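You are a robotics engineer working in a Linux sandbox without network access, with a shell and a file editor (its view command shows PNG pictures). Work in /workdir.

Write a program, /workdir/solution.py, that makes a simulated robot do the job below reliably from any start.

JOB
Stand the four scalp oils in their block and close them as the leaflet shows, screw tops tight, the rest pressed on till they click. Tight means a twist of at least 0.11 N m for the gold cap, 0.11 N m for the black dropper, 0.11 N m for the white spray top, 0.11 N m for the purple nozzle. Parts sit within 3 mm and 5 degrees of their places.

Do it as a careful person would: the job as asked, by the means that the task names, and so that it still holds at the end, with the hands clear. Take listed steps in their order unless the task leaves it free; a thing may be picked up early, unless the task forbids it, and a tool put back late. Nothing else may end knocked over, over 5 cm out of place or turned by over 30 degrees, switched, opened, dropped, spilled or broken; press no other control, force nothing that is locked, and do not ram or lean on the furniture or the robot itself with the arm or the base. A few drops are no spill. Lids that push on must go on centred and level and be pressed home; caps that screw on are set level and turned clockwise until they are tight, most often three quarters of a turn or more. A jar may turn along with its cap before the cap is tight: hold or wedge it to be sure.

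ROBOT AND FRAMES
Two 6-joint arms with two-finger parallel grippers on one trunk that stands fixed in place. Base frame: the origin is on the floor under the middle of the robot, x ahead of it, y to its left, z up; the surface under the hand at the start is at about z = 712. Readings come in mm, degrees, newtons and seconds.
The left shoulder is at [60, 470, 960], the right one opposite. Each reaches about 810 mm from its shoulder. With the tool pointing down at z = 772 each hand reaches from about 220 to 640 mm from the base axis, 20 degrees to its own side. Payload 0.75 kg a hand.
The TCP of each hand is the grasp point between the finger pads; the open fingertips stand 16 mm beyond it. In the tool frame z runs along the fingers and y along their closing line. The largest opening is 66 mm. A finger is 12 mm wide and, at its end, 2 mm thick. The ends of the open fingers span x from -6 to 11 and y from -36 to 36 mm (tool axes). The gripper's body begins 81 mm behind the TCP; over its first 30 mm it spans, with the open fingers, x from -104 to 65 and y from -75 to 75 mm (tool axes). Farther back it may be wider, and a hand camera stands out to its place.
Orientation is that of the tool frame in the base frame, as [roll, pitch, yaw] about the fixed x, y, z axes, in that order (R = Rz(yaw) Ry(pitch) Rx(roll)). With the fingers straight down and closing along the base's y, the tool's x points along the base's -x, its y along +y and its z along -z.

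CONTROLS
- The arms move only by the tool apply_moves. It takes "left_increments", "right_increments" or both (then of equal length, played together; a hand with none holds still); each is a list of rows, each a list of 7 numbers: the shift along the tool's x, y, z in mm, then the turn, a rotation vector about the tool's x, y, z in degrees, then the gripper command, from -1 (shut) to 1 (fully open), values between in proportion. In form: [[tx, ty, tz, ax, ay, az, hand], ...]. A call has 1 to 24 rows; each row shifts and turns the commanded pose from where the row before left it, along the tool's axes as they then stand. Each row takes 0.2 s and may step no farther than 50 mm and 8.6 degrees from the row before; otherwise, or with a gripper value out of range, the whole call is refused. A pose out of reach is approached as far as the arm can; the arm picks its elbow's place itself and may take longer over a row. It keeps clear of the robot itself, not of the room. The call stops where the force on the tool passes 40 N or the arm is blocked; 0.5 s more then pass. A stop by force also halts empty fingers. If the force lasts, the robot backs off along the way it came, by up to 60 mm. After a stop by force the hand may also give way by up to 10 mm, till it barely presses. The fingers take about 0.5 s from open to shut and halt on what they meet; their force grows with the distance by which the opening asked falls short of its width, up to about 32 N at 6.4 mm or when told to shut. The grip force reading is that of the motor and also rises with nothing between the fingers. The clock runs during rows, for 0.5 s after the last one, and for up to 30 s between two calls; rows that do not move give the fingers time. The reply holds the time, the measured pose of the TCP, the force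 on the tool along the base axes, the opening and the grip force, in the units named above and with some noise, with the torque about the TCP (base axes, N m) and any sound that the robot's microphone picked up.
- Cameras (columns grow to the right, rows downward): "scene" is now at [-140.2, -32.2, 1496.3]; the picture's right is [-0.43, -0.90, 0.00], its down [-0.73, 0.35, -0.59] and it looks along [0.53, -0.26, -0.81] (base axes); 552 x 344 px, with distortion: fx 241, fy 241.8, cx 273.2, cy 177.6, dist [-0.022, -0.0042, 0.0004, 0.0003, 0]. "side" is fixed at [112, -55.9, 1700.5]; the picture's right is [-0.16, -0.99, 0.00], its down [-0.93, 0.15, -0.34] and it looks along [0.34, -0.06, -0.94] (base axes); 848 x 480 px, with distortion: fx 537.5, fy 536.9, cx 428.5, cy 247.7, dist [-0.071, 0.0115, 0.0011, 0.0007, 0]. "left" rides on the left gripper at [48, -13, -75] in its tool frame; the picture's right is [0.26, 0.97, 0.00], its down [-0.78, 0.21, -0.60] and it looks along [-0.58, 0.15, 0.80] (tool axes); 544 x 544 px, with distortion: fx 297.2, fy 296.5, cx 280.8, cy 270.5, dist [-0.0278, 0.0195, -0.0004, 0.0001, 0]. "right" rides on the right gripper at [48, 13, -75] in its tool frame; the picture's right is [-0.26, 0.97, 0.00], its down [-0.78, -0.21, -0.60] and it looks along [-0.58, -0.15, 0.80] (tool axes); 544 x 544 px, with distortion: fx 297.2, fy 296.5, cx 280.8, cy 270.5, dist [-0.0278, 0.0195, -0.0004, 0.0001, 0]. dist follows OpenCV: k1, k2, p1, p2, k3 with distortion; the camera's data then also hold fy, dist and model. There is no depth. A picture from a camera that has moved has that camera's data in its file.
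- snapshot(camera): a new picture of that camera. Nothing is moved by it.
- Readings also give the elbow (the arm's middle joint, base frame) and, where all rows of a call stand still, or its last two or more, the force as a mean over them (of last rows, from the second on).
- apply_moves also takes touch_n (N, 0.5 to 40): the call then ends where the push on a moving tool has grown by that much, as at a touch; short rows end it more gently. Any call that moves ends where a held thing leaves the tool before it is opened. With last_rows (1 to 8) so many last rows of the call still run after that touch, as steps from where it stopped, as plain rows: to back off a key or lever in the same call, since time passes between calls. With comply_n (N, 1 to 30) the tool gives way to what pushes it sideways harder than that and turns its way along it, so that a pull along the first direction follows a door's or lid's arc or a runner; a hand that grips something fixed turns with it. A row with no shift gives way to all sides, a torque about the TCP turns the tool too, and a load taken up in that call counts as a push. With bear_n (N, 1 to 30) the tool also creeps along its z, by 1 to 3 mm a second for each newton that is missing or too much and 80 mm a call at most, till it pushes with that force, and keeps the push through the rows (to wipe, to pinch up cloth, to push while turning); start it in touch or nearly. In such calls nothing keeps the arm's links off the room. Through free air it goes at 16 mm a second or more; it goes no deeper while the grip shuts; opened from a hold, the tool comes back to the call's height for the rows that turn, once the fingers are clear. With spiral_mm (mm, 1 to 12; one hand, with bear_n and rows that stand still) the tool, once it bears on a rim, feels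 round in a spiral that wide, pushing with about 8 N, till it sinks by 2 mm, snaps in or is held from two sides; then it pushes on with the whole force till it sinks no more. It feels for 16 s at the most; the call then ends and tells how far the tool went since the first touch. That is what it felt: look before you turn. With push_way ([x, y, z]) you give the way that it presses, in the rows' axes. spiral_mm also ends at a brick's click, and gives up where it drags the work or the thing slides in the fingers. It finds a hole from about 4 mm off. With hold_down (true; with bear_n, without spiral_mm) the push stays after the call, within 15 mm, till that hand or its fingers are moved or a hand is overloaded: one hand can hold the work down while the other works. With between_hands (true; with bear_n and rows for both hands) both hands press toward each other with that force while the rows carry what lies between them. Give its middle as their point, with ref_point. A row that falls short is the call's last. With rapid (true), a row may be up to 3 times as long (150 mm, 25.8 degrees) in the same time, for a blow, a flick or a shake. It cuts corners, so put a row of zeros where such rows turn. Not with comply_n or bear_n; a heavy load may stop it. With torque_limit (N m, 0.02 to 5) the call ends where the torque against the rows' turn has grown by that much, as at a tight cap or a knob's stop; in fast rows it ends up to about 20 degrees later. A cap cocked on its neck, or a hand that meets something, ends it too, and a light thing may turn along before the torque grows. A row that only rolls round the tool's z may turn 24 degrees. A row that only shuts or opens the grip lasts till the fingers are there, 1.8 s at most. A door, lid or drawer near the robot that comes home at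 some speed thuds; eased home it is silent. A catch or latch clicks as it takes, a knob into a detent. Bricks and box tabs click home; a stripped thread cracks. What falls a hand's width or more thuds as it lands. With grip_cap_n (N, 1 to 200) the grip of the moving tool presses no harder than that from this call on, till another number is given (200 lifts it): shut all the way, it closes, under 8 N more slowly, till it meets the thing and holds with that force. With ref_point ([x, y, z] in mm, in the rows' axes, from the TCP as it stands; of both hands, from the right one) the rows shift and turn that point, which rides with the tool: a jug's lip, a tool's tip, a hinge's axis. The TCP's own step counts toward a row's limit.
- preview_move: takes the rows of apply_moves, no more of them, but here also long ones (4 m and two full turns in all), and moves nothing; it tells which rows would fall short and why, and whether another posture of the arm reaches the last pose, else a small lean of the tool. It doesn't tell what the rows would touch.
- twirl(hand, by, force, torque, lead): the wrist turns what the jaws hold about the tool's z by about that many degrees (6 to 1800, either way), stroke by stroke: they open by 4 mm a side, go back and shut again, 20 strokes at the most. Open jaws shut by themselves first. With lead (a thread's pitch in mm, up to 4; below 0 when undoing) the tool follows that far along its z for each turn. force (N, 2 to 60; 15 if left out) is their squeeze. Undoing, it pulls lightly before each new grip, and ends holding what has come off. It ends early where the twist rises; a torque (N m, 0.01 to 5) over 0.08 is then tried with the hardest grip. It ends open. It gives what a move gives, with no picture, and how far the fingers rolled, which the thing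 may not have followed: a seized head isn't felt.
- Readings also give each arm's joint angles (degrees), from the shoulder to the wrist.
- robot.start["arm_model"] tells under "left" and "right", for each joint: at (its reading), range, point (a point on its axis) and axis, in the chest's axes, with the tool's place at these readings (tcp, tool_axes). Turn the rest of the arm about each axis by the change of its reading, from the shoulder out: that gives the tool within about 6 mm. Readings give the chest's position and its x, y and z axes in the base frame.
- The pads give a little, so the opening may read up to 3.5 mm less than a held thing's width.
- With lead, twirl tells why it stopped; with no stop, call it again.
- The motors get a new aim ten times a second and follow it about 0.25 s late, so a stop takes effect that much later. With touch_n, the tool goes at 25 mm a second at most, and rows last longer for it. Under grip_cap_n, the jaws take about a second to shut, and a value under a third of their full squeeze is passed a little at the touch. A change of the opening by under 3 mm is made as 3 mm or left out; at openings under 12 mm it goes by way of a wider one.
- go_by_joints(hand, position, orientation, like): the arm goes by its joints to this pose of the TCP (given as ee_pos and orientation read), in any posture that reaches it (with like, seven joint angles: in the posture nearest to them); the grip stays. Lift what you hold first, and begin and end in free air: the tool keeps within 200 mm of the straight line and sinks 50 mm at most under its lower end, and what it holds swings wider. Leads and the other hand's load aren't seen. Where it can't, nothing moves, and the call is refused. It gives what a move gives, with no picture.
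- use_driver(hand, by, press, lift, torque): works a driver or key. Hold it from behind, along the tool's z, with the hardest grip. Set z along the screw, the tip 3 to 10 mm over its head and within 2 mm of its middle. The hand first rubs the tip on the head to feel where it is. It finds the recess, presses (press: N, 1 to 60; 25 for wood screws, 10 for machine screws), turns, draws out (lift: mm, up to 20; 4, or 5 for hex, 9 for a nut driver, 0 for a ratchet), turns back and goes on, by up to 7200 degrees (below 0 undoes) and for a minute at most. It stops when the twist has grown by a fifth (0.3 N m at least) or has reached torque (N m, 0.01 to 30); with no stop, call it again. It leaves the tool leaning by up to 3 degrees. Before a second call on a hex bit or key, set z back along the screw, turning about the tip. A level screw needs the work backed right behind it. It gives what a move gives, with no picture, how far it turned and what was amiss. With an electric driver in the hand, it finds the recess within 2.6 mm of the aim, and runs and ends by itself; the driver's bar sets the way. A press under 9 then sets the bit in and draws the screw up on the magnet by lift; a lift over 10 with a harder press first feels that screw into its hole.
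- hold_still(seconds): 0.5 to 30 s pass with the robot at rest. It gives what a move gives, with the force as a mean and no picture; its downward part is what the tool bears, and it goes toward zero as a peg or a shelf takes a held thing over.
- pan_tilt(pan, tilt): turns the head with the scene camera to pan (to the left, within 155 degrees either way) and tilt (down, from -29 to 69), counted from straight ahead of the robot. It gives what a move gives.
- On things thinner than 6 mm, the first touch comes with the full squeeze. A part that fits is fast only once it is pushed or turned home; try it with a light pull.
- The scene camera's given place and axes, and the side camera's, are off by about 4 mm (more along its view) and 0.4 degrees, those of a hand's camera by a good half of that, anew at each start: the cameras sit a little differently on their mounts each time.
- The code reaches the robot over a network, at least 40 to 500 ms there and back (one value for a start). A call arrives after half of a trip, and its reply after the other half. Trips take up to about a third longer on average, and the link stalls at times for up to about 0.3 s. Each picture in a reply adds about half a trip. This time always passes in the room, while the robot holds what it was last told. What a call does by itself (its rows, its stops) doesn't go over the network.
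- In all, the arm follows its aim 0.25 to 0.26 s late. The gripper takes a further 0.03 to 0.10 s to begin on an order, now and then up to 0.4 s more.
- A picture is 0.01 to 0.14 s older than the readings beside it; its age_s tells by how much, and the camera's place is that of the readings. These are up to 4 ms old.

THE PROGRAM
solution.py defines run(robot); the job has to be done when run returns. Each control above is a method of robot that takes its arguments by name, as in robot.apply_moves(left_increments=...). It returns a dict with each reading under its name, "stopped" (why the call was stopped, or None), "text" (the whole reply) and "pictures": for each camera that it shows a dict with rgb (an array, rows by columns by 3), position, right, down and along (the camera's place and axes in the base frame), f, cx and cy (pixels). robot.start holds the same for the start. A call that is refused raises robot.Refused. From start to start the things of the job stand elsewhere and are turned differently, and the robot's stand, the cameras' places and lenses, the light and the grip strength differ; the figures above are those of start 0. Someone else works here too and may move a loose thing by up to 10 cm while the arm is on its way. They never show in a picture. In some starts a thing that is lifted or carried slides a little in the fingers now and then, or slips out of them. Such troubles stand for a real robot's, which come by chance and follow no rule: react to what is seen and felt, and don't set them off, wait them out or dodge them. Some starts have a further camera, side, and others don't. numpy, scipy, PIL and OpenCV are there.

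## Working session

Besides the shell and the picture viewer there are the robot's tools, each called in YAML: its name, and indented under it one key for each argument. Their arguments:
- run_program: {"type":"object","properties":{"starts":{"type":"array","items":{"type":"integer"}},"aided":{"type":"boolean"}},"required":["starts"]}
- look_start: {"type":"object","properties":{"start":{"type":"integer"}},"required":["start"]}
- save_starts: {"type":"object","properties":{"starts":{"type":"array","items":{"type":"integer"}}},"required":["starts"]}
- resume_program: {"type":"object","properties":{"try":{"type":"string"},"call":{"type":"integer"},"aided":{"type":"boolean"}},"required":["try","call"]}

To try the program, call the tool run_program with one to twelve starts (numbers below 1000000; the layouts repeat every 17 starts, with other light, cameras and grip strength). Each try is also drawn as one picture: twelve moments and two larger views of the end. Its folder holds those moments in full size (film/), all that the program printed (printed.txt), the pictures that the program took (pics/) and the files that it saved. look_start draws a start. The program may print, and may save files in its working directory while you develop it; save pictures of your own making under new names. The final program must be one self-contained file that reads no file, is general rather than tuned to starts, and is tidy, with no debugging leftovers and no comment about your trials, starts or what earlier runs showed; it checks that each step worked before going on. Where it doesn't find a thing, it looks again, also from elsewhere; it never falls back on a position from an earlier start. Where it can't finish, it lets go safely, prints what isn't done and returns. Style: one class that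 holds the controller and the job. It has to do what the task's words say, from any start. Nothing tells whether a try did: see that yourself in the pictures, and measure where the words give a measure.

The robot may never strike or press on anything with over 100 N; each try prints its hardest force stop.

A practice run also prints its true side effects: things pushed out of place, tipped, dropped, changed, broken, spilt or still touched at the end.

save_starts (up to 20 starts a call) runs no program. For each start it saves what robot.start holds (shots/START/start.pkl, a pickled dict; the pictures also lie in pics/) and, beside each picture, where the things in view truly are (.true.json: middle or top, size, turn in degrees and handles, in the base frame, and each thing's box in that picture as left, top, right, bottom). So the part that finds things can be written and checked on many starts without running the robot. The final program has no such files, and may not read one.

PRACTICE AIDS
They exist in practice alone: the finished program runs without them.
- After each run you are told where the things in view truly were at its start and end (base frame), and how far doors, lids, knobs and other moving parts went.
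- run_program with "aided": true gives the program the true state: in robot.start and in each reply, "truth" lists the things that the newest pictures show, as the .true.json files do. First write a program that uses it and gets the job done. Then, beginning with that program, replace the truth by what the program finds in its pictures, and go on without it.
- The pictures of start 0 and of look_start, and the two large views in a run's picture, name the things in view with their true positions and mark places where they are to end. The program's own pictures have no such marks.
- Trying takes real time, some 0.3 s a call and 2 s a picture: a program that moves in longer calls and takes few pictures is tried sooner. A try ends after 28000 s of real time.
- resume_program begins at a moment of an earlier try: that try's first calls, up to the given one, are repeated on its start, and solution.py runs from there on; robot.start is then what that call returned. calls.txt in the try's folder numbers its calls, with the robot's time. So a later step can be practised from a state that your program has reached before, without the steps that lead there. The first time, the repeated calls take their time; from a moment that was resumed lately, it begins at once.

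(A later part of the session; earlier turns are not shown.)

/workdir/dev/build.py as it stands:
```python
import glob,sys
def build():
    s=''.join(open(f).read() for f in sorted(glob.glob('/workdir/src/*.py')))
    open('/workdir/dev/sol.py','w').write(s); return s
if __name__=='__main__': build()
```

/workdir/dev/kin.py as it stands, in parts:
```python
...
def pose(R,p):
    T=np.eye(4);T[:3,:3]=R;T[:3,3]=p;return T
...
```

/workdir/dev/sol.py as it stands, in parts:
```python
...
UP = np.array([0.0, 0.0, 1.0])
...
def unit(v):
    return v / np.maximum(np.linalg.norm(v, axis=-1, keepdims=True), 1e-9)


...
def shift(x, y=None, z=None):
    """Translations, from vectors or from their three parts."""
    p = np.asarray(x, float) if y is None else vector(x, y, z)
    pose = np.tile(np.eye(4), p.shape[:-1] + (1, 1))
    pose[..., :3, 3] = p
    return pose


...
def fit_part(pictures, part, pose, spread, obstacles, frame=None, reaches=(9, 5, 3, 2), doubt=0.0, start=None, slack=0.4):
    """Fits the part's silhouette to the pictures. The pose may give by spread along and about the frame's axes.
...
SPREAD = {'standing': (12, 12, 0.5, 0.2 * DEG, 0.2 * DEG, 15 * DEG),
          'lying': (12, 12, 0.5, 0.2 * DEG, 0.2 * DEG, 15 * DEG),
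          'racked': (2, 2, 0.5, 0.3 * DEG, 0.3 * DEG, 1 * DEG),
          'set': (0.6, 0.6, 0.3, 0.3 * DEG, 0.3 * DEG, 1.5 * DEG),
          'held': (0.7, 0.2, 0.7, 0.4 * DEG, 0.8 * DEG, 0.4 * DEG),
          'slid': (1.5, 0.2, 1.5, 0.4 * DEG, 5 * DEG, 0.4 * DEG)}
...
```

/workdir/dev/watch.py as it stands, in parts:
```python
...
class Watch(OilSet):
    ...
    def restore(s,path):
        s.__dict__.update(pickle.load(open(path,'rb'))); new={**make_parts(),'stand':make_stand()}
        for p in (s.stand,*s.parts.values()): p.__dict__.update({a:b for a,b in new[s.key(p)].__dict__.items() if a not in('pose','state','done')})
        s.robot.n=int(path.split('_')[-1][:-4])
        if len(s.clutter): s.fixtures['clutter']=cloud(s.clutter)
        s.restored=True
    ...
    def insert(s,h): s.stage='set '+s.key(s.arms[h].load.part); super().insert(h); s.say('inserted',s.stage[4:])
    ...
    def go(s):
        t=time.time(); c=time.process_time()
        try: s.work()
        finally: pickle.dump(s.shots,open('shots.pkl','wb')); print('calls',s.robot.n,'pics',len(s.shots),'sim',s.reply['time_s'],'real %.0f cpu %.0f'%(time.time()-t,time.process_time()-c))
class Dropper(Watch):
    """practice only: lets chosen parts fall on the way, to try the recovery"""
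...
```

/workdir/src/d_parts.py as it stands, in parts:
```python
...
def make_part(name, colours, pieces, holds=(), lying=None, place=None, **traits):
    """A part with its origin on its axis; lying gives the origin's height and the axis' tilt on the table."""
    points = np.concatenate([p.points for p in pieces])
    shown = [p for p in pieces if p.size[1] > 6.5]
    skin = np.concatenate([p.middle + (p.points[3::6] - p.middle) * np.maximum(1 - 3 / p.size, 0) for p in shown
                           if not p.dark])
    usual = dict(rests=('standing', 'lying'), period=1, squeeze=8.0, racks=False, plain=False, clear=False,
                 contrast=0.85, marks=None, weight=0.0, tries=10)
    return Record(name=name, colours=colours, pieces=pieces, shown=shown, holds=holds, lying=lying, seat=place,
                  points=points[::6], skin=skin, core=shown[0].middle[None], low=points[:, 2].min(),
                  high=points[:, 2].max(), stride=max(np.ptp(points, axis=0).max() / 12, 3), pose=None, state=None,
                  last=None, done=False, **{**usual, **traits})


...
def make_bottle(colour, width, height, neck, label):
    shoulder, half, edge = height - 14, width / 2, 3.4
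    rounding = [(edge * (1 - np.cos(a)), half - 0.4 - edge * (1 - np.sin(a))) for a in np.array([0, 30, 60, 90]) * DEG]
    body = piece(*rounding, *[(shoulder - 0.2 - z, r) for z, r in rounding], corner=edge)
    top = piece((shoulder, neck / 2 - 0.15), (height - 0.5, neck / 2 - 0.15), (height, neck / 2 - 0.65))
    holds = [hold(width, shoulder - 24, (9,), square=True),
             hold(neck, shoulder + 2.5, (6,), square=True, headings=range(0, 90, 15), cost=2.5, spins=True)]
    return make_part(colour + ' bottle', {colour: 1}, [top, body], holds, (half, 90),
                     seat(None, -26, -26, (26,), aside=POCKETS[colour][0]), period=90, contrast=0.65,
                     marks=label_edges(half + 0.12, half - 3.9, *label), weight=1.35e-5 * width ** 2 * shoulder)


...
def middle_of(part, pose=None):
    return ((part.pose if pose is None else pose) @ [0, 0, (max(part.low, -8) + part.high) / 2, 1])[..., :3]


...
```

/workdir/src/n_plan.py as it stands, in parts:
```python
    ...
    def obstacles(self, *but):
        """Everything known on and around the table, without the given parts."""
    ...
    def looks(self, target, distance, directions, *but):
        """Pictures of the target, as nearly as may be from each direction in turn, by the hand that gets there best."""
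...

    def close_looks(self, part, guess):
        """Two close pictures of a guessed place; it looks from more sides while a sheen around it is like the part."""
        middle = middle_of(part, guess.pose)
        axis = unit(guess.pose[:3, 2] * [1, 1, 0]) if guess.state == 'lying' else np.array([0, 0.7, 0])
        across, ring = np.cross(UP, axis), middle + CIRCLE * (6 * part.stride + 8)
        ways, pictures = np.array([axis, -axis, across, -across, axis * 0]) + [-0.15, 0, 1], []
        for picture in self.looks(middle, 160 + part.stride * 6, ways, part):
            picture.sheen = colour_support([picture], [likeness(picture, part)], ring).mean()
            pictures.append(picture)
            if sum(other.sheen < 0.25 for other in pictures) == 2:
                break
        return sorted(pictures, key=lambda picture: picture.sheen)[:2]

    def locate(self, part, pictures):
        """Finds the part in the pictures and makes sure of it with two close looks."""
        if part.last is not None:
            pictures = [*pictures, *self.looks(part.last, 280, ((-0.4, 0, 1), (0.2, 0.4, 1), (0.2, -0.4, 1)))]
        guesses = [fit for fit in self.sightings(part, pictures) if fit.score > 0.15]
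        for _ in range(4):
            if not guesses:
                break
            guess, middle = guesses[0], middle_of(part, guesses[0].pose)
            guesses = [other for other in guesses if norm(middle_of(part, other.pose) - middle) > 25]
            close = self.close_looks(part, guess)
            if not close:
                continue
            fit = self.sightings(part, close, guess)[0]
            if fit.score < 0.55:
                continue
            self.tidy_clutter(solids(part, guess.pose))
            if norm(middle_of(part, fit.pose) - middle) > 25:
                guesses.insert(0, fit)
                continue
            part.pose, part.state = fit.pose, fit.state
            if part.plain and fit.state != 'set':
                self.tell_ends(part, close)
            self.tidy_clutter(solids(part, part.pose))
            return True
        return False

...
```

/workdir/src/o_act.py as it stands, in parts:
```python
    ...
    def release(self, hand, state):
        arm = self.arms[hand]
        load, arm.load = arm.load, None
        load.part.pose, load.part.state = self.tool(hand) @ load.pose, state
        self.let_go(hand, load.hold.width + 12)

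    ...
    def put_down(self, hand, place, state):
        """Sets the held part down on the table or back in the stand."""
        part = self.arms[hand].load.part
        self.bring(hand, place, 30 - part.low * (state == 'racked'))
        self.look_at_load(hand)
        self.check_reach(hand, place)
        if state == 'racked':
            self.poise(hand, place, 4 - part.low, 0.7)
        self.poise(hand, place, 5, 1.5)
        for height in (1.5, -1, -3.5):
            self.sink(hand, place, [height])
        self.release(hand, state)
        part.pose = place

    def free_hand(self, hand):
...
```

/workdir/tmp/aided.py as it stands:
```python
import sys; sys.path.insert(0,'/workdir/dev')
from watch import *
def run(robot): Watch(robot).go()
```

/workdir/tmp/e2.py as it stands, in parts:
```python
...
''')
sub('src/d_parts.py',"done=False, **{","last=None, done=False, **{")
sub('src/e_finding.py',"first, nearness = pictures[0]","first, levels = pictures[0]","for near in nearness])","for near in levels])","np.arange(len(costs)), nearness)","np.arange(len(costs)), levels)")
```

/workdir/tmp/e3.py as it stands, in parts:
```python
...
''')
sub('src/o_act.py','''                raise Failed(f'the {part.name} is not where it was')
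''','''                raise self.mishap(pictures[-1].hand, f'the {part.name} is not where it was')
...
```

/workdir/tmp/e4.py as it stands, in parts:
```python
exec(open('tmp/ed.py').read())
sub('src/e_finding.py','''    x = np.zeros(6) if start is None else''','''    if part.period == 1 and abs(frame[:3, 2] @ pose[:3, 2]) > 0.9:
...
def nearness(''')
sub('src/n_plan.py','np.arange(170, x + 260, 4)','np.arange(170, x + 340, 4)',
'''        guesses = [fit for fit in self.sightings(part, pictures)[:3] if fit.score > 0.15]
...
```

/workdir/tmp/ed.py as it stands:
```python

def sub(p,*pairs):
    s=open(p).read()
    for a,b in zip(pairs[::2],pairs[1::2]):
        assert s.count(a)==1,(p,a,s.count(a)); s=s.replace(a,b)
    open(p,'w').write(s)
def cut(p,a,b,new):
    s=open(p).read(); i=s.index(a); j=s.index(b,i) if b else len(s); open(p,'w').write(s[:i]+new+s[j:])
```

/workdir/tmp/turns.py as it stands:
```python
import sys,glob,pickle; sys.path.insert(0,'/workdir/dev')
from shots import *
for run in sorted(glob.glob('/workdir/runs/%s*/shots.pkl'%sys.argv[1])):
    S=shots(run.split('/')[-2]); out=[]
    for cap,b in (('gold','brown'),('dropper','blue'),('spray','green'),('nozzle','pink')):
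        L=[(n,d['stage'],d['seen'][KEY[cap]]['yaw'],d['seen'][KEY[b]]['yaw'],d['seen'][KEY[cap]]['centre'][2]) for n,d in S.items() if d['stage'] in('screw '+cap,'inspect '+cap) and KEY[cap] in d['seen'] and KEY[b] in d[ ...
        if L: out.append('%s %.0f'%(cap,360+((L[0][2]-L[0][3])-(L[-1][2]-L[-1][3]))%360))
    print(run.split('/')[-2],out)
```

View /workdir/tmp/a.png

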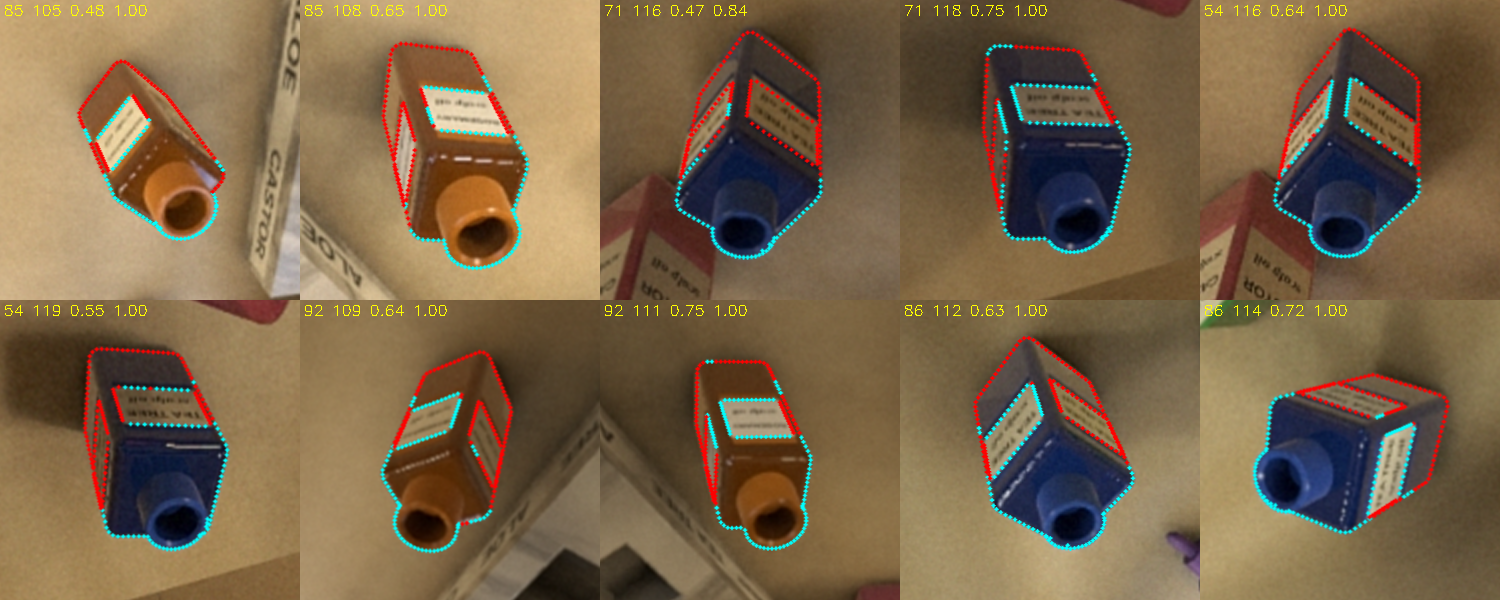

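```bash
cd /workdir && python3 - <<'E'
exec(open('tmp/ed.py').read())
cut('src/n_plan.py',"    def close_looks(","    def locate(",'''    def close_looks(self, part, guess):
        """The two best close pictures of a guessed place; sheen or shade may hide the part from some sides."""
        axis = unit(guess.pose[:3, 2] * [1, 1, 0]) if guess.state == 'lying' else np.array([0, 0.7, 0])
        ways, pictures = np.array([axis, -axis, np.cross(UP, axis), np.cross(axis, UP), 0 * axis]) + [-0.15, 0, 1], []
        for picture in self.looks(middle_of(part, guess.pose), 160 + part.stride * 6, ways, part):
            fit = fit_part([picture], part, guess.pose, SPREAD[guess.state], self.obstacles(part))
            picture.worth = fit.support * min(fit.sight / 0.6, 1) / part.proof
            pictures = sorted([*pictures, picture], key=lambda other: -other.worth)
            if len(pictures) > 1 and pictures[1].worth > 1.15 or len(pictures) > 2 and pictures[0].worth < 0.7:
                break
        return pictures[:2]

''')
sub('src/n_plan.py',"if fit.score < 0.55:","if fit.score < part.proof:","makes sure of it with two close looks","makes sure of it with close looks")
sub('src/d_parts.py',"contrast=0.85, marks=None,","contrast=0.85, proof=0.65, marks=None,","period=90, contrast=0.65,\n","period=90, contrast=0.65, proof=0.45,\n",
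'''the origin's height and the axis' tilt on the table."""''','''the origin's height and the axis' tilt on the table.

    Contrast is the share of its outline that usually shows; proof is how well it must fit to count as found."""''')
E
python3 dev/build.py; grep -n "close_looks" -A16 src/n_plan.py | sed -n 14,50p; cat > solution.py <<'E'
import sys; sys.path.insert(0,'/workdir/dev')
from watch import *
def run(robot):
    s=Watch(robot); s.restore('/workdir/runs/037_start95/state_433.pkl'); s.go()
E
sed -n 430,436p runs/037_start95/calls.txt | cut -c1-150
```

```text
274-        """Finds the part in the pictures and makes sure of it with close looks."""
275-        if part.last is not None:
276-            pictures = [*pictures, *self.looks(part.last, 280, ((-0.4, 0, 1), (0.2, 0.4, 1), (0.2, -0.4, 1)))]
277-        guesses = [fit for fit in self.sightings(part, pictures) if fit.score > 0.15]
--
283:            close = self.close_looks(part, guess)
284-            if not close:
285-                continue
286-            fit = self.sightings(part, close, guess)[0]
287-            if fit.score < part.proof:
288-                continue
289-            self.tidy_clutter(solids(part, guess.pose))
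290-            if norm(middle_of(part, fit.pose) - middle) > 25:
291-                guesses.insert(0, fit)
292-                continue
293-            part.pose, part.state = fit.pose, fit.state
294-            if part.plain and fit.state != 'set':
295-                self.tell_ends(part, close)
296-            self.tidy_clutter(solids(part, part.pose))
297-            return True
298-        return False
299-
430 746.6 s snapshot
431 748.0 s apply_moves
432 748.9 s go_by_joints
433 750.8 s apply_moves
434 754.0 s apply_moves
435 754.2 s snapshot
436 756.0 s apply_moves
```

```bash
cd /workdir && sed -i "s/if a not in('pose','state','done')/if a not in('pose','state','done','last')/" dev/watch.py
```

```text
(no output)
```

resume_program:
  try: "037_start95"
  call: 433
  aided: true

```text
start 95: the program ran to its end; ended at 1743 s after 617 calls; force stops 0; side effects: none; picture: runs/038_start95/film.png
truly, at the start (base frame, mm): brown square bottle middle [237.0, 14.0, 752.0], turned -114.0 degrees; blue square bottle middle [504.0, 350.0, 752.0], turned -113.0 degrees; green square bottle middle [449.0, 444.0, 760.0], turned 98.0 degrees; pink square bottle middle [306.0, 324.0, 762.0], turned 42.0 degrees; roller ball plug middle [567.0, -119.0, 795.0], turned -19.0 degrees; gold cap middle [531.0, 17.0, 724.0], turned -53.0 degrees; black dropper middle [549.0, -171.0, 787.0], turned -19.0 degrees; white spray top middle [531.0, -223.0, 776.0], turned -19.0 degrees; clear spray cover middle [324.0, -274.0, 724.0], turned -29.0 degrees; purple nozzle middle [257.0, -96.0, 723.0], turned 62.0 degrees; red tip cap middle [359.0, -131.0, 719.0], turned -59.0 degrees; marble bottle block middle [446.0, 90.0, 729.0], turned -90.0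 degrees; dropper stand middle [549.0, -171.0, 752.0], turned -109.0 degrees; brass leg middle [296.0, -400.0, 765.0], turned 0.0 degrees; brass leg middle [296.0, -450.0, 765.0], turned 0.0 degrees; brass leg middle [296.0, -500.0, 765.0], turned 0.0 degrees
truly, at the end (base frame, mm): brown square bottle middle [446.0, 186.0, 760.0], turned -93.0 degrees; blue square bottle middle [446.0, 124.0, 760.0], turned -92.0 degrees; green square bottle middle [446.0, 60.0, 768.0], turned 89.0 degrees; pink square bottle middle [446.0, -6.0, 770.0], turned -2.0 degrees; roller ball plug middle [446.0, 186.0, 803.0], turned -11.0 degrees; gold cap middle [446.0, 186.0, 803.0], turned 119.0 degrees; black dropper middle [446.0, 124.0, 782.0], turned -128.0 degrees; white spray top middle [446.0, 60.0, 787.0], turned -111.0 degrees; clear spray cover middle [446.0, 60.0, 832.0], turned 73.0 degrees; purple nozzle middle [446.0, -6.0, 831.0], turned -99.0 degrees; red tip cap middle [446.0, -6.0, 850.0], turned -170.0 degrees; brass leg middle [296.0, -500.0, 765.0], turned 0.0 degrees; brass leg middle [296.0, -450.0, 765.0], turned 0.0 degrees; brass leg middle [296.0, -550.0, 765.0], turned 0.0 degrees; brass leg middle [296.0, -400.0, 765.0], turned 0.0 degrees; leg block middle [296.0, -475.0, 722.0], turned -90.0 degrees
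All four oils stand closed in their block.
calls 1050 pics 120 sim 1743.1 real 486 cpu 56
```

```bash
cd /workdir && cp tmp/aided.py solution.py && grep -a "plug" runs/038_start95/log.txt | head -20 | cut -c1-150
```

```text
495/845   sight plug 12 lyi [311. -27.] 0.75 5.0 | lyi [312. -24.] 0.71 5.0 | sta [311. -26.] 0.57 5.0
509/887   sight plug 2 lyi [310. -25.] 0.95 2.0 | sta [310. -26.] 0.52 2.0 | lyi [313. -26.] 0.49 2.0
509/887 located plug lying err [ 1.  -0.4  0.8] tilt 90/90 dyaw -3 RSS 360
509/887 == state plug
509/887 plan plug left lean 90 w 16 set [447. 186. 801.] cost 7.7 0.0s
530/920   seat plug [ 1.   0.9 -0. ]
533/924   seat plug [ 1.   0.8 -0. ]
550/944 inserted plug
554/954   seat plug [0.1 0.8 0.1]
554/954 seated plug 0.4 err [-0.4  0.5  0.5] tilt 0/0 
```

run_program:
  starts: [98,99,100,101,102,103,104,105]
  aided: true

```text
start 98: the program ran to its end; ended at 1328 s after 898 calls; force stops 0; side effects: none; picture: runs/039_start98/film.png
truly, at the start (base frame, mm): brown square bottle middle [535.0, 103.0, 752.0], turned -131.0 degrees; blue square bottle middle [301.0, 85.0, 752.0], turned -147.0 degrees; green square bottle middle [461.0, 175.0, 760.0], turned -141.0 degrees; pink square bottle middle [420.0, 277.0, 762.0], turned 115.0 degrees; roller ball plug middle [500.0, -212.0, 795.0], turned 7.0 degrees; gold cap middle [297.0, -183.0, 724.0], turned 161.0 degrees; black dropper middle [507.0, -266.0, 787.0], turned 7.0 degrees; white spray top middle [514.0, -321.0, 776.0], turned 7.0 degrees; clear spray cover middle [360.0, 88.0, 724.0], turned -36.0 degrees; purple nozzle middle [413.0, -270.0, 723.0], turned 164.0 degrees; red tip cap middle [272.0, -44.0, 719.0], turned 25.0 degrees; dropper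 stand middle [507.0, -266.0, 752.0], turned -83.0 degrees; marble bottle block middle [446.0, -10.0, 729.0], turned -90.0 degrees; leaflet middle [712.0, -85.0, 845.0], turned -83.0 degrees; brass leg middle [296.0, -500.0, 765.0], turned 0.0 degrees; brass leg middle [296.0, -550.0, 765.0], turned 0.0 degrees
truly, at the end (base frame, mm): brown square bottle middle [446.0, 86.0, 760.0], turned 178.0 degrees; blue square bottle middle [446.0, 24.0, 760.0], turned -92.0 degrees; green square bottle middle [446.0, -40.0, 768.0], turned -91.0 degrees; pink square bottle middle [446.0, -106.0, 770.0], turned 178.0 degrees; roller ball plug middle [446.0, 86.0, 803.0], turned 114.0 degrees; gold cap middle [446.0, 86.0, 803.0], turned -74.0 degrees; black dropper middle [446.0, 24.0, 782.0], turned 138.0 degrees; white spray top middle [446.0, -40.0, 787.0], turned 120.0 degrees; clear spray cover middle [446.0, -40.0, 832.0], turned -52.0 degrees; purple nozzle middle [446.0, -106.0, 831.0], turned -48.0 degrees; red tip cap middle [446.0, -106.0, 850.0], turned 58.0 degrees; brass leg middle [296.0, -500.0, 765.0], turned 0.0 degrees; brass leg middle [296.0, -550.0, 765.0], turned 0.0 degrees; brass leg middle [296.0, -600.0, 765.0], turned 0.0 degrees; brass leg middle [296.0, -650.0, 765.0], turned 0.0 degrees; leg block middle [296.0, -575.0, 722.0], turned -90.0 degrees
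All four oils stand closed in their block.
calls 898 pics 199 sim 1328.4 real 967 cpu 136

start 99: the program ran to its end; ended at 1392 s after 901 calls; force stops 0; side effects: none; picture: runs/039_start99/film.png
truly, at the start (base frame, mm): brown square bottle middle [351.0, 214.0, 752.0], turned 101.0 degrees; blue square bottle middle [600.0, 207.0, 752.0], turned -97.0 degrees; green square bottle middle [337.0, 286.0, 760.0], turned -103.0 degrees; pink square bottle middle [374.0, 396.0, 762.0], turned -134.0 degrees; roller ball plug middle [439.0, -114.0, 795.0], turned -17.0 degrees; gold cap middle [319.0, -141.0, 724.0], turned 163.0 degrees; black dropper middle [423.0, -166.0, 787.0], turned -17.0 degrees; white spray top middle [407.0, -219.0, 776.0], turned -17.0 degrees; clear spray cover middle [545.0, 123.0, 724.0], turned 104.0 degrees; purple nozzle middle [338.0, 147.0, 723.0], turned 92.0 degrees; red tip cap middle [362.0, 58.0, 719.0], turned -28.0 degrees; dropper stand middle [423.0, -166.0, 752.0], turned -107.0 degrees; marble bottle block middle [446.0, 140.0, 729.0], turned -90.0 degrees; brass leg middle [296.0, -350.0, 765.0], turned 0.0 degrees; brass leg middle [296.0, -400.0, 765.0], turned 0.0 degrees; brass leg middle [296.0, -450.0, 765.0], turned 0.0 degrees
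truly, at the end (base frame, mm): brown square bottle middle [446.0, 236.0, 760.0], turned 87.0 degrees; blue square bottle middle [446.0, 174.0, 760.0], turned -92.0 degrees; green square bottle middle [446.0, 110.0, 768.0], turned 179.0 degrees; pink square bottle middle [446.0, 44.0, 770.0], turned 89.0 degrees; gold cap middle [446.0, 236.0, 803.0], turned -23.0 degrees; black dropper middle [446.0, 174.0, 782.0], turned -134.0 degrees; white spray top middle [446.0, 110.0, 787.0], turned 144.0 degrees; clear spray cover middle [446.0, 110.0, 832.0], turned 100.0 degrees; purple nozzle middle [446.0, 44.0, 831.0], turned -72.0 degrees; red tip cap middle [446.0, 44.0, 850.0], turned 92.0 degrees; brass leg middle [296.0, -500.0, 765.0], turned 0.0 degrees; brass leg middle [296.0, -450.0, 765.0], turned 0.0 degrees; brass leg middle [296.0, -400.0, 765.0], turned 0.0 degrees; brass leg middle [296.0, -350.0, 765.0], turned 0.0 degrees; leg block middle [296.0, -425.0, 722.0], turned -90.0 degrees; copper spoon middle [296.0, -642.0, 720.0], turned 90.0 degrees
All four oils stand closed in their block.
calls 901 pics 204 sim 1391.5 real 980 cpu 138

start 100: the program ran to its end; ended at 1523 s after 923 calls; force stops 0; side effects: none; picture: runs/039_start100/film.png
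truly, at the start (base frame, mm): brown square bottle middle [568.0, 176.0, 752.0], turned -40.0 degrees; blue square bottle middle [412.0, 53.0, 752.0], turned -168.0 degrees; green square bottle middle [315.0, 16.0, 760.0], turned 178.0 degrees; pink square bottle middle [366.0, 119.0, 762.0], turned -53.0 degrees; roller ball plug middle [508.0, -261.0, 795.0], turned -4.0 degrees; gold cap middle [656.0, -322.0, 724.0], turned -91.0 degrees; black dropper middle [504.0, -316.0, 787.0], turned -4.0 degrees; white spray top middle [500.0, -370.0, 776.0], turned -4.0 degrees; clear spray cover middle [625.0, -162.0, 724.0], turned 52.0 degrees; purple nozzle middle [292.0, -119.0, 723.0], turned -163.0 degrees; red tip cap middle [646.0, -388.0, 719.0], turned 67.0 degrees; dropper stand middle [504.0, -316.0, 752.0], turned -94.0 degrees; marble bottle block middle [496.0, -60.0, 729.0], turned -90.0 degrees; brass leg middle [346.0, -550.0, 765.0], turned 0.0 degrees; brass leg middle [346.0, -600.0, 765.0], turned 0.0 degrees; brass leg middle [346.0, -650.0, 765.0], turned 0.0 degrees
truly, at the end (base frame, mm): brown square bottle middle [496.0, 36.0, 760.0], turned -93.0 degrees; blue square bottle middle [495.0, -26.0, 760.0], turned -180.0 degrees; green square bottle middle [496.0, -90.0, 768.0], turned 178.0 degrees; pink square bottle middle [495.0, -156.0, 770.0], turned -90.0 degrees; gold cap middle [496.0, 36.0, 803.0], turned -70.0 degrees; black dropper middle [495.0, -26.0, 782.0], turned -60.0 degrees; white spray top middle [496.0, -90.0, 787.0], turned 118.0 degrees; clear spray cover middle [496.0, -90.0, 832.0], turned 68.0 degrees; purple nozzle middle [495.0, -156.0, 831.0], turned -23.0 degrees; red tip cap middle [495.0, -156.0, 850.0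], turned 77.0 degrees; brass leg middle [346.0, -550.0, 765.0], turned 0.0 degrees; brass leg middle [346.0, -600.0, 765.0], turned 0.0 degrees; brass leg middle [346.0, -650.0, 765.0], turned 0.0 degrees; leg block middle [346.0, -625.0, 722.0], turned -90.0 degrees; brass leg middle [346.0, -700.0, 765.0], turned 0.0 degrees; dropper stand middle [503.0, -316.0, 752.0], turned -94.0 degrees
All four oils stand closed in their block.
calls 923 pics 198 sim 1522.6 real 1013 cpu 135

start 101: the program ran to its end; ended at 1580 s after 893 calls; force stops 0; side effects: none; picture: runs/039_start101/film.png
truly, at the start (base frame, mm): brown square bottle middle [506.0, 159.0, 752.0], turned -62.0 degrees; blue square bottle middle [521.0, 261.0, 752.0], turned -105.0 degrees; green square bottle middle [595.0, 65.0, 760.0], turned 117.0 degrees; pink square bottle middle [399.0, 86.0, 762.0], turned 144.0 degrees; roller ball plug middle [482.0, -230.0, 795.0], turned 10.0 degrees; gold cap middle [398.0, 4.0, 724.0], turned -78.0 degrees; black dropper middle [491.0, -285.0, 787.0], turned 10.0 degrees; white spray top middle [501.0, -339.0, 776.0], turned 10.0 degrees; clear spray cover middle [357.0, -167.0, 724.0], turned 123.0 degrees; purple nozzle middle [342.0, -64.0, 723.0], turned -30.0 degrees; red tip cap middle [620.0, -310.0, 719.0], turned 24.0 degrees; marble bottle block middle [496.0, -10.0, 729.0], turned -90.0 degrees; dropper stand middle [491.0, -285.0, 752.0], turned -80.0 degrees; brass leg middle [346.0, -500.0, 765.0], turned 0.0 degrees
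truly, at the end (base frame, mm): brown square bottle middle [496.0, 86.0, 760.0], turned -93.0 degrees; blue square bottle middle [496.0, 24.0, 760.0], turned 178.0 degrees; green square bottle middle [496.0, -40.0, 768.0], turned 88.0 degrees; pink square bottle middle [496.0, -106.0, 770.0], turned 88.0 degrees; roller ball plug middle [496.0, 86.0, 803.0], turned 63.0 degrees; gold cap middle [496.0, 86.0, 803.0], turned 156.0 degrees; black dropper middle [496.0, 24.0, 782.0], turned 148.0 degrees; white spray top middle [496.0, -40.0, 787.0], turned 104.0 degrees; clear spray cover middle [496.0, -40.0, 832.0], turned -7.0 degrees; purple nozzle middle [496.0, -106.0, 831.0], turned -22.0 degrees; red tip cap middle [496.0, -106.0, 850.0], turned 62.0 degrees; brass leg middle [346.0, -500.0, 765.0], turned 0.0 degrees; brass leg middle [346.0, -550.0, 765.0], turned 0.0 degrees; brass leg middle [346.0, -600.0, 765.0], turned 0.0 degrees; brass leg middle [346.0, -650.0, 765.0], turned 0.0 degrees; leg block middle [346.0, -575.0, 722.0], turned -90.0 degrees
All four oils stand closed in their block.
calls 893 pics 203 sim 1579.6 real 1050 cpu 130

start 102: the program ran to its end; ended at 1484 s after 996 calls; force stops 0; side effects: none; picture: runs/039_start102/film.png
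truly, at the start (base frame, mm): brown square bottle middle [453.0, -65.0, 752.0], turned 140.0 degrees; blue square bottle middle [659.0, 83.0, 752.0], turned -73.0 degrees; green square bottle middle [455.0, 94.0, 760.0], turned 139.0 degrees; pink square bottle middle [654.0, -18.0, 762.0], turned -118.0 degrees; roller ball plug middle [556.0, -213.0, 795.0], turned 1.0 degrees; gold cap middle [357.0, -182.0, 724.0], turned -89.0 degrees; black dropper middle [557.0, -268.0, 787.0], turned 1.0 degrees; white spray top middle [558.0, -323.0, 776.0], turned 1.0 degrees; clear spray cover middle [388.0, 4.0, 724.0], turned -151.0 degrees; purple nozzle middle [617.0, -442.0, 723.0], turned 8.0 degrees; red tip cap middle [459.0, -173.0, 719.0], turned 151.0 degrees; marble bottle block middle [546.0, -10.0, 729.0], turned -90.0 degrees; dropper stand middle [557.0, -268.0, 752.0], turned -89.0 degrees
truly, at the end (base frame, mm): brown square bottle middle [546.0, 86.0, 760.0], turned 87.0 degrees; blue square bottle middle [546.0, 24.0, 760.0], turned -92.0 degrees; green square bottle middle [546.0, -40.0, 768.0], turned 88.0 degrees; pink square bottle middle [546.0, -106.0, 770.0], turned -92.0 degrees; roller ball plug middle [546.0, 86.0, 803.0], turned -37.0 degrees; gold cap middle [546.0, 86.0, 803.0], turned 174.0 degrees; black dropper middle [546.0, 24.0, 782.0], turned -82.0 degrees; white spray top middle [546.0, -40.0, 787.0], turned 168.0 degrees; clear spray cover middle [546.0, -40.0, 832.0], turned 161.0 degrees; purple nozzle middle [546.0, -106.0, 831.0], turned -51.0 degrees; red tip cap middle [546.0, -106.0, 850.0], turned -162.0 degrees; brass leg middle [396.0, -500.0, 765.0], turned 0.0 degrees; brass leg middle [396.0, -550.0, 765.0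], turned 0.0 degrees; brass leg middle [396.0, -600.0, 765.0], turned 0.0 degrees; brass leg middle [396.0, -650.0, 765.0], turned 0.0 degrees; leg block middle [396.0, -575.0, 722.0], turned -90.0 degrees
All four oils stand closed in their block.
calls 996 pics 216 sim 1484.2 real 1038 cpu 142

start 103: the program ran to its end; ended at 1552 s after 1009 calls; force stops 0; side effects: none; picture: runs/039_start103/film.png
truly, at the start (base frame, mm): brown square bottle middle [572.0, 323.0, 752.0], turned -37.0 degrees; blue square bottle middle [330.0, 140.0, 752.0], turned -135.0 degrees; green square bottle middle [414.0, 160.0, 760.0], turned -90.0 degrees; pink square bottle middle [590.0, 66.0, 762.0], turned 123.0 degrees; roller ball plug middle [549.0, -108.0, 795.0], turned -5.0 degrees; gold cap middle [511.0, 268.0, 724.0], turned -167.0 degrees; black dropper middle [544.0, -163.0, 787.0], turned -5.0 degrees; white spray top middle [539.0, -218.0, 776.0], turned -5.0 degrees; clear spray cover middle [342.0, -193.0, 724.0], turned 50.0 degrees; purple nozzle middle [405.0, 42.0, 723.0], turned -129.0 degrees; red tip cap middle [322.0, -2.0, 719.0], turned 30.0 degrees; dropper stand middle [544.0, -163.0, 752.0], turned -95.0 degrees; brass leg middle [346.0, -400.0, 765.0], turned 0.0 degrees; marble bottle block middle [496.0, 90.0, 729.0], turned -90.0 degrees; brass leg middle [346.0, -450.0, 765.0], turned 0.0 degrees
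truly, at the end (base frame, mm): brown square bottle middle [496.0, 186.0, 760.0], turned -93.0 degrees; blue square bottle middle [496.0, 124.0, 760.0], turned -92.0 degrees; green square bottle middle [496.0, 60.0, 768.0], turned -2.0 degrees; pink square bottle middle [496.0, -6.0, 770.0], turned 88.0 degrees; roller ball plug middle [496.0, 186.0, 803.0], turned 64.0 degrees; gold cap middle [496.0, 186.0, 803.0], turned -51.0 degrees; black dropper middle [496.0, 124.0, 782.0], turned -102.0 degrees; white spray top middle [496.0, 60.0, 787.0], turned 139.0 degrees; clear spray cover middle [496.0, 60.0, 832.0], turned 112.0 degrees; purple nozzle middle [496.0, -6.0, 831.0], turned -96.0 degrees; red tip cap middle [496.0, -6.0, 850.0], turned 75.0 degrees; brass leg middle [346.0, -500.0, 765.0], turned 0.0 degrees; brass leg middle [346.0, -450.0, 765.0], turned 0.0 degrees; brass leg middle [346.0, -550.0, 765.0], turned 0.0 degrees; brass leg middle [346.0, -400.0, 765.0], turned 0.0 degrees; leg block middle [346.0, -475.0, 722.0], turned -90.0 degrees
640 s: the roller ball plug is not where it was
All four oils stand closed in their block.
calls 1009 pics 239 sim 1552.3 real 1085 cpu 156

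start 104: the program ran to its end; ended at 1505 s after 886 calls; force stops 0; side effects: none; picture: runs/039_start104/film.png
truly, at the start (base frame, mm): brown square bottle middle [293.0, 278.0, 752.0], turned -164.0 degrees; blue square bottle middle [466.0, 391.0, 752.0], turned 19.0 degrees; green square bottle middle [328.0, 177.0, 760.0], turned -72.0 degrees; pink square bottle middle [302.0, 425.0, 762.0], turned -97.0 degrees; roller ball plug middle [468.0, -46.0, 795.0], turned -5.0 degrees; gold cap middle [352.0, -111.0, 724.0], turned -134.0 degrees; black dropper middle [464.0, -101.0, 787.0], turned -5.0 degrees; white spray top middle [460.0, -156.0, 776.0], turned -5.0 degrees; clear spray cover middle [534.0, 161.0, 724.0], turned 120.0 degrees; purple nozzle middle [354.0, -240.0, 723.0], turned -60.0 degrees; red tip cap middle [536.0, -198.0, 719.0], turned 172.0 degrees; dropper stand middle [464.0, -101.0, 752.0], turned -95.0 degrees; marble bottle block middle [446.0, 140.0, 729.0], turned -90.0 degrees; brass leg middle [296.0, -350.0, 765.0], turned 0.0 degrees; brass leg middle [296.0, -400.0, 765.0], turned 0.0 degrees; brass leg middle [296.0, -450.0, 765.0], turned 0.0 degrees
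truly, at the end (base frame, mm): brown square bottle middle [446.0, 236.0, 760.0], turned 178.0 degrees; blue square bottle middle [446.0, 174.0, 760.0], turned -2.0 degrees; green square bottle middle [446.0, 110.0, 768.0], turned -91.0 degrees; pink square bottle middle [447.0, 44.0, 770.0], turned -180.0 degrees; roller ball plug middle [446.0, 236.0, 803.0], turned 59.0 degrees; gold cap middle [446.0, 236.0, 803.0], turned 132.0 degrees; black dropper middle [446.0, 174.0, 782.0], turned -117.0 degrees; white spray top middle [446.0, 110.0, 787.0], turned -131.0 degrees; clear spray cover middle [446.0, 110.0, 832.0], turned 100.0 degrees; purple nozzle middle [447.0, 44.0, 831.0], turned -72.0 degrees; red tip cap middle [447.0, 44.0, 850.0], turned 158.0 degrees; brass leg middle [296.0, -500.0, 765.0], turned 0.0 degrees; brass leg middle [296.0, -450.0, 765.0], turned 0.0 degrees; brass leg middle [296.0, -400.0, 765.0], turned 0.0 degrees; brass leg middle [296.0, -350.0, 765.0], turned 0.0 degrees; leg block middle [296.0, -425.0, 722.0], turned -90.0 degrees
All four oils stand closed in their block.
calls 886 pics 201 sim 1504.5 real 1022 cpu 135

start 105: the program ran to its end; ended at 1840 s after 1010 calls; force stops 0; side effects: none; picture: runs/039_start105/film.png
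truly, at the start (base frame, mm): brown square bottle middle [563.0, 222.0, 752.0], turned -43.0 degrees; blue square bottle middle [358.0, 483.0, 752.0], turned 70.0 degrees; green square bottle middle [311.0, 235.0, 760.0], turned -37.0 degrees; pink square bottle middle [335.0, 407.0, 762.0], turned 57.0 degrees; roller ball plug middle [529.0, -10.0, 795.0], turned 15.0 degrees; gold cap middle [446.0, -105.0, 724.0], turned -11.0 degrees; black dropper middle [543.0, -63.0, 787.0], turned 15.0 degrees; white spray top middle [557.0, -116.0, 776.0], turned 15.0 degrees; clear spray cover middle [356.0, -214.0, 724.0], turned -121.0 degrees; purple nozzle middle [546.0, 125.0, 723.0], turned 32.0 degrees; red tip cap middle [434.0, -40.0, 719.0], turned -10.0 degrees; marble bottle block middle [446.0, 190.0, 729.0], turned -90.0 degrees; brass leg middle [296.0, -300.0, 765.0], turned 0.0 degrees; dropper stand middle [543.0, -63.0, 752.0], turned -75.0 degrees; brass leg middle [296.0, -350.0, 765.0], turned 0.0 degrees; brass leg middle [296.0, -400.0, 765.0], turned 0.0 degrees
truly, at the end (base frame, mm): brown square bottle middle [446.0, 286.0, 760.0], turned -93.0 degrees; blue square bottle middle [446.0, 224.0, 760.0], turned 88.0 degrees; green square bottle middle [446.0, 160.0, 768.0], turned -1.0 degrees; pink square bottle middle [446.0, 94.0, 770.0], turned 89.0 degrees; roller ball plug middle [446.0, 286.0, 803.0], turned 93.0 degrees; gold cap middle [446.0, 286.0, 803.0], turned -40.0 degrees; black dropper middle [446.0, 224.0, 782.0], turned -87.0 degrees; white spray top middle [446.0, 160.0, 787.0], turned -172.0 degrees; clear spray cover middle [446.0, 160.0, 832.0], turned 149.0 degrees; purple nozzle middle [446.0, 94.0, 831.0],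 turned -29.0 degrees; red tip cap middle [446.0, 94.0, 850.0], turned 102.0 degrees; brass leg middle [296.0, -450.0, 765.0], turned 0.0 degrees; brass leg middle [296.0, -400.0, 765.0], turned 0.0 degrees; brass leg middle [296.0, -350.0, 765.0], turned 0.0 degrees; copper spoon middle [296.0, -592.0, 720.0], turned 90.0 degrees; brass leg middle [296.0, -300.0, 765.0], turned 0.0 degrees
763 s: the gold cap is not where it was
All four oils stand closed in their block.
calls 1010 pics 243 sim 1840.0 real 1136 cpu 161
```

```bash
cd /workdir; for r in runs/039_*; do python3 tmp/turns.py $(basename $r) 2>&1 | tr '\n' ' ' | cut -c1-200; echo; done; grep -a -B14 -A12 "FAILED" runs/039_start103/log.txt | cut -c1-170; grep -a -B6 -A3 "FAILED" runs/039_start105/log.txt | cut -c1-170
```

```text
039_start100 ['gold 539', 'dropper 540', 'spray 540', 'nozzle 539'] 

039_start101 ['gold 540', 'dropper 540', 'spray 541', 'nozzle 540'] 

039_start102 ['gold 540', 'dropper 541', 'spray 541', 'nozzle 540'] 

039_start103 ['gold 539', 'dropper 540', 'spray 540', 'nozzle 540'] 

039_start104 ['gold 540', 'dropper 540', 'spray 540', 'nozzle 541'] 

039_start105 ['gold 539', 'dropper 540', 'spray 540', 'nozzle 539'] 

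039_start98 ['gold 540', 'dropper 541', 'spray 540', 'nozzle 540'] 

039_start99 ['gold 540', 'dropper 540', 'spray 540', 'nozzle 540'] 

355/605     off right 0.7 [ 6.8 -1.9  2.6] [ 40.  43.  62. -11.  58.  35.]
356/605   refit s1.24 v0.84 [0.  0.1 0.3] err [0.1 0.2 0.4] tilt 0/0 
358/607   refit s1.21 v0.82 [-0.3  0.   0.2] err [-0.2  0.2  0.6] tilt 0/0 
360/608   refit s1.16 v0.79 [-0.2 -0.  -0. ] err [-0.2  0.2  0.5] tilt 0/0 
363/613 picked gap 15.1 16.9
365/616   load s0.95 [-0.   0.4  0.2]  err [ 0.6  0.2 -0.2] tilt 0/0 
366/618     off right 0.35 [0.4 2.1 3.1] [67. 56. 64. -3. 40.  9.]
367/619     off right 0.35 [-1.8 -3.8 -3.8] [67. 56. 64. -3. 40.  9.]
370/622     sink True 1.5:[1.  1.9 2.6]
371/622     sink False -1.0:[0.9 2.4 1.4]
372/623     sink False -3.5:[1.  3.2 0.1]
376/629 plan plug left lean 10 w 16 set [495. 184. 801.] cost 4.1 0.1s
379/640     off left 0.7 [ 0.7 -0.8  4.7] [-55.  39.  83.  -4.  67. 158.]
380/640   refit s0.30 v1.00 [ 0.  -0.2 -0. ] err [-2.  -6.2  0. ] tilt 0/0 
380/640 FAILED Failed('the roller ball plug is not where it was') ['mount', 'mount', 'transfer', 'pick', 'pick', 'refit', 'refit']
380/640 MAKE SAFE NoneType: None
383/644 == state survey
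421/696     off left 0.7 [ 3.1 -1.2  2.2] [  5. -22. 119.  -0.  83.   6.]
439/717 clutter 9641 bare 314 RSS 458
440/722     off right 0.7 [-5.2  4.3 -3.9] [71. 38. 64. -0. 63. 95.]
443/730     off left 0.7 [-3.2 -2.   3.7] [-45.  26.  84. -11.  81.  46.]
445/735     off left 0.7 [ 1.   1.3 -4.1] [-63.  41.  67.  12.  82. 142.]
446/735   sight plug 12 sta [308.  95.] 0.87 5.0 | lyi [307.  94.] 0.64 5.0 | lyi [308.  94.] 0.58 5.0
453/754   sight plug 2 sta [308.  95.] 0.80 2.0 | sta [308.  95.] 0.79 2.0 | lyi [310.  94.] 0.52 2.0
453/754 located plug standing err [ 0.6  0.9 -0.4] tilt 0/0  RSS 522
453/754 == state plug
453/754 plan plug left lean 15 w 16 set [495. 184. 801.] cost 4.3 0.1s
382/742 inserted plug
386/753   seat plug [ 0.5  0.6 -0.1]
386/753 seated plug 0.8 err [-0.1  0.3  0.8] tilt 0/0 
386/753 == state gold
386/753 plan gold right lean 85 w 25 lying [354.  12. 724.] cost 9.9 3.8s RSS 624
389/763   refit s0.06 v1.00 [-0.1 -0.1  0. ] err [ 48.4 -34.3  -0.5] tilt 90/89 dyaw 9
389/763 FAILED Failed('the gold cap is not where it was') ['mount', 'mount', 'transfer', 'pick', 'pick', 'refit', 'refit']
389/763 MAKE SAFE NoneType: None
392/768 == state survey
436/842     off left 0.7 [2.4 2.7 0.7] [ -59.   45.   58.  -20.   56. -132.]
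```

```bash
cd /workdir && python3 - <<'E'
exec(open('tmp/ed.py').read())
sub('src/o_act.py',"""        self.release(hand, state)
        part.pose = place
""","""        self.release(hand, state)
        part.pose = place if state == 'racked' else shift((part.pose - place)[:3, 3] * [1, 1, 0]) @ place
""")
E
python3 dev/build.py; cat tmp/drop.py; grep -a "left the fingers\|left the tool" runs/0[23]*/log.txt | grep -av "^runs/035" | grep -a FAILED | cut -c1-160
```

```text
import sys; sys.path.insert(0,'/workdir/dev')
from watch import *
def run(robot): Dropper(robot,['plug','gold','dropper','spray','cover','nozzle','tip','brown','green'],4).go()
runs/022_start5/log.txt:852/1230 FAILED Failed('the roller ball plug left the fingers') ['mount', 'mount', 'transfer', 'pick', 'pick', 'slide', 'move', 'play', 
runs/025_start5/log.txt:2687/3575 FAILED Failed('the white spray top left the fingers') ['mount', 'mount', 'transfer', 'insert', 'set_on', 'set_on', 'poise', 's
runs/027_start34/log.txt:431/740 FAILED Failed('the blue bottle left the fingers') ['mount', 'mount', 'transfer', 'pick', 'pick', 'slide', 'slide', 'move', 'pla
runs/027_start43/log.txt:170/360 FAILED Failed('the left arm was stopped in row 14 (left hand): the held thing left the tool; the commanded pose is now the meas
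runs/028_start36/log.txt:281/456 FAILED Failed('the pink bottle left the fingers') ['mount', 'mount', 'transfer', 'insert', 'insert', 'bring', 'travel', 'move',
runs/028_start36/log.txt:354/556 FAILED Failed('the pink bottle left the fingers') ['mount', 'mount', 'transfer', 'insert', 'insert', 'bring', 'travel', 'move',
runs/031_start60/log.txt:284/531 FAILED Failed('the green bottle left the fingers') ['mount', 'mount', 'transfer', 'insert', 'insert', 'bring', 'travel', 'move'
runs/034_start72/log.txt:360/577 FAILED Failed('the roller ball plug left the fingers') ['mount', 'mount', 'transfer', 'put_down', 'put_down', 'bring', 'travel'
runs/036_start82/log.txt:254/431 FAILED Failed('the green bottle left the fingers') ['mount', 'mount', 'transfer', 'insert', 'insert', 'bring', 'travel', 'move'
runs/036_start85/log.txt:249/478 FAILED Failed('the blue bottle left the fingers') ['mount', 'mount', 'transfer', 'pick', 'pick', 'slide', 'slide', 'move', 'pla
```

```bash
cd /workdir && cat > tmp/drop.py <<'E'
import sys; sys.path.insert(0,'/workdir/dev')
from watch import *
def run(robot): Dropper(robot,['plug','gold','dropper','spray','cover','nozzle','tip','brown','green','blue','pink'],4).go()
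E
cp tmp/drop.py solution.py
```

```text
(no output)
```

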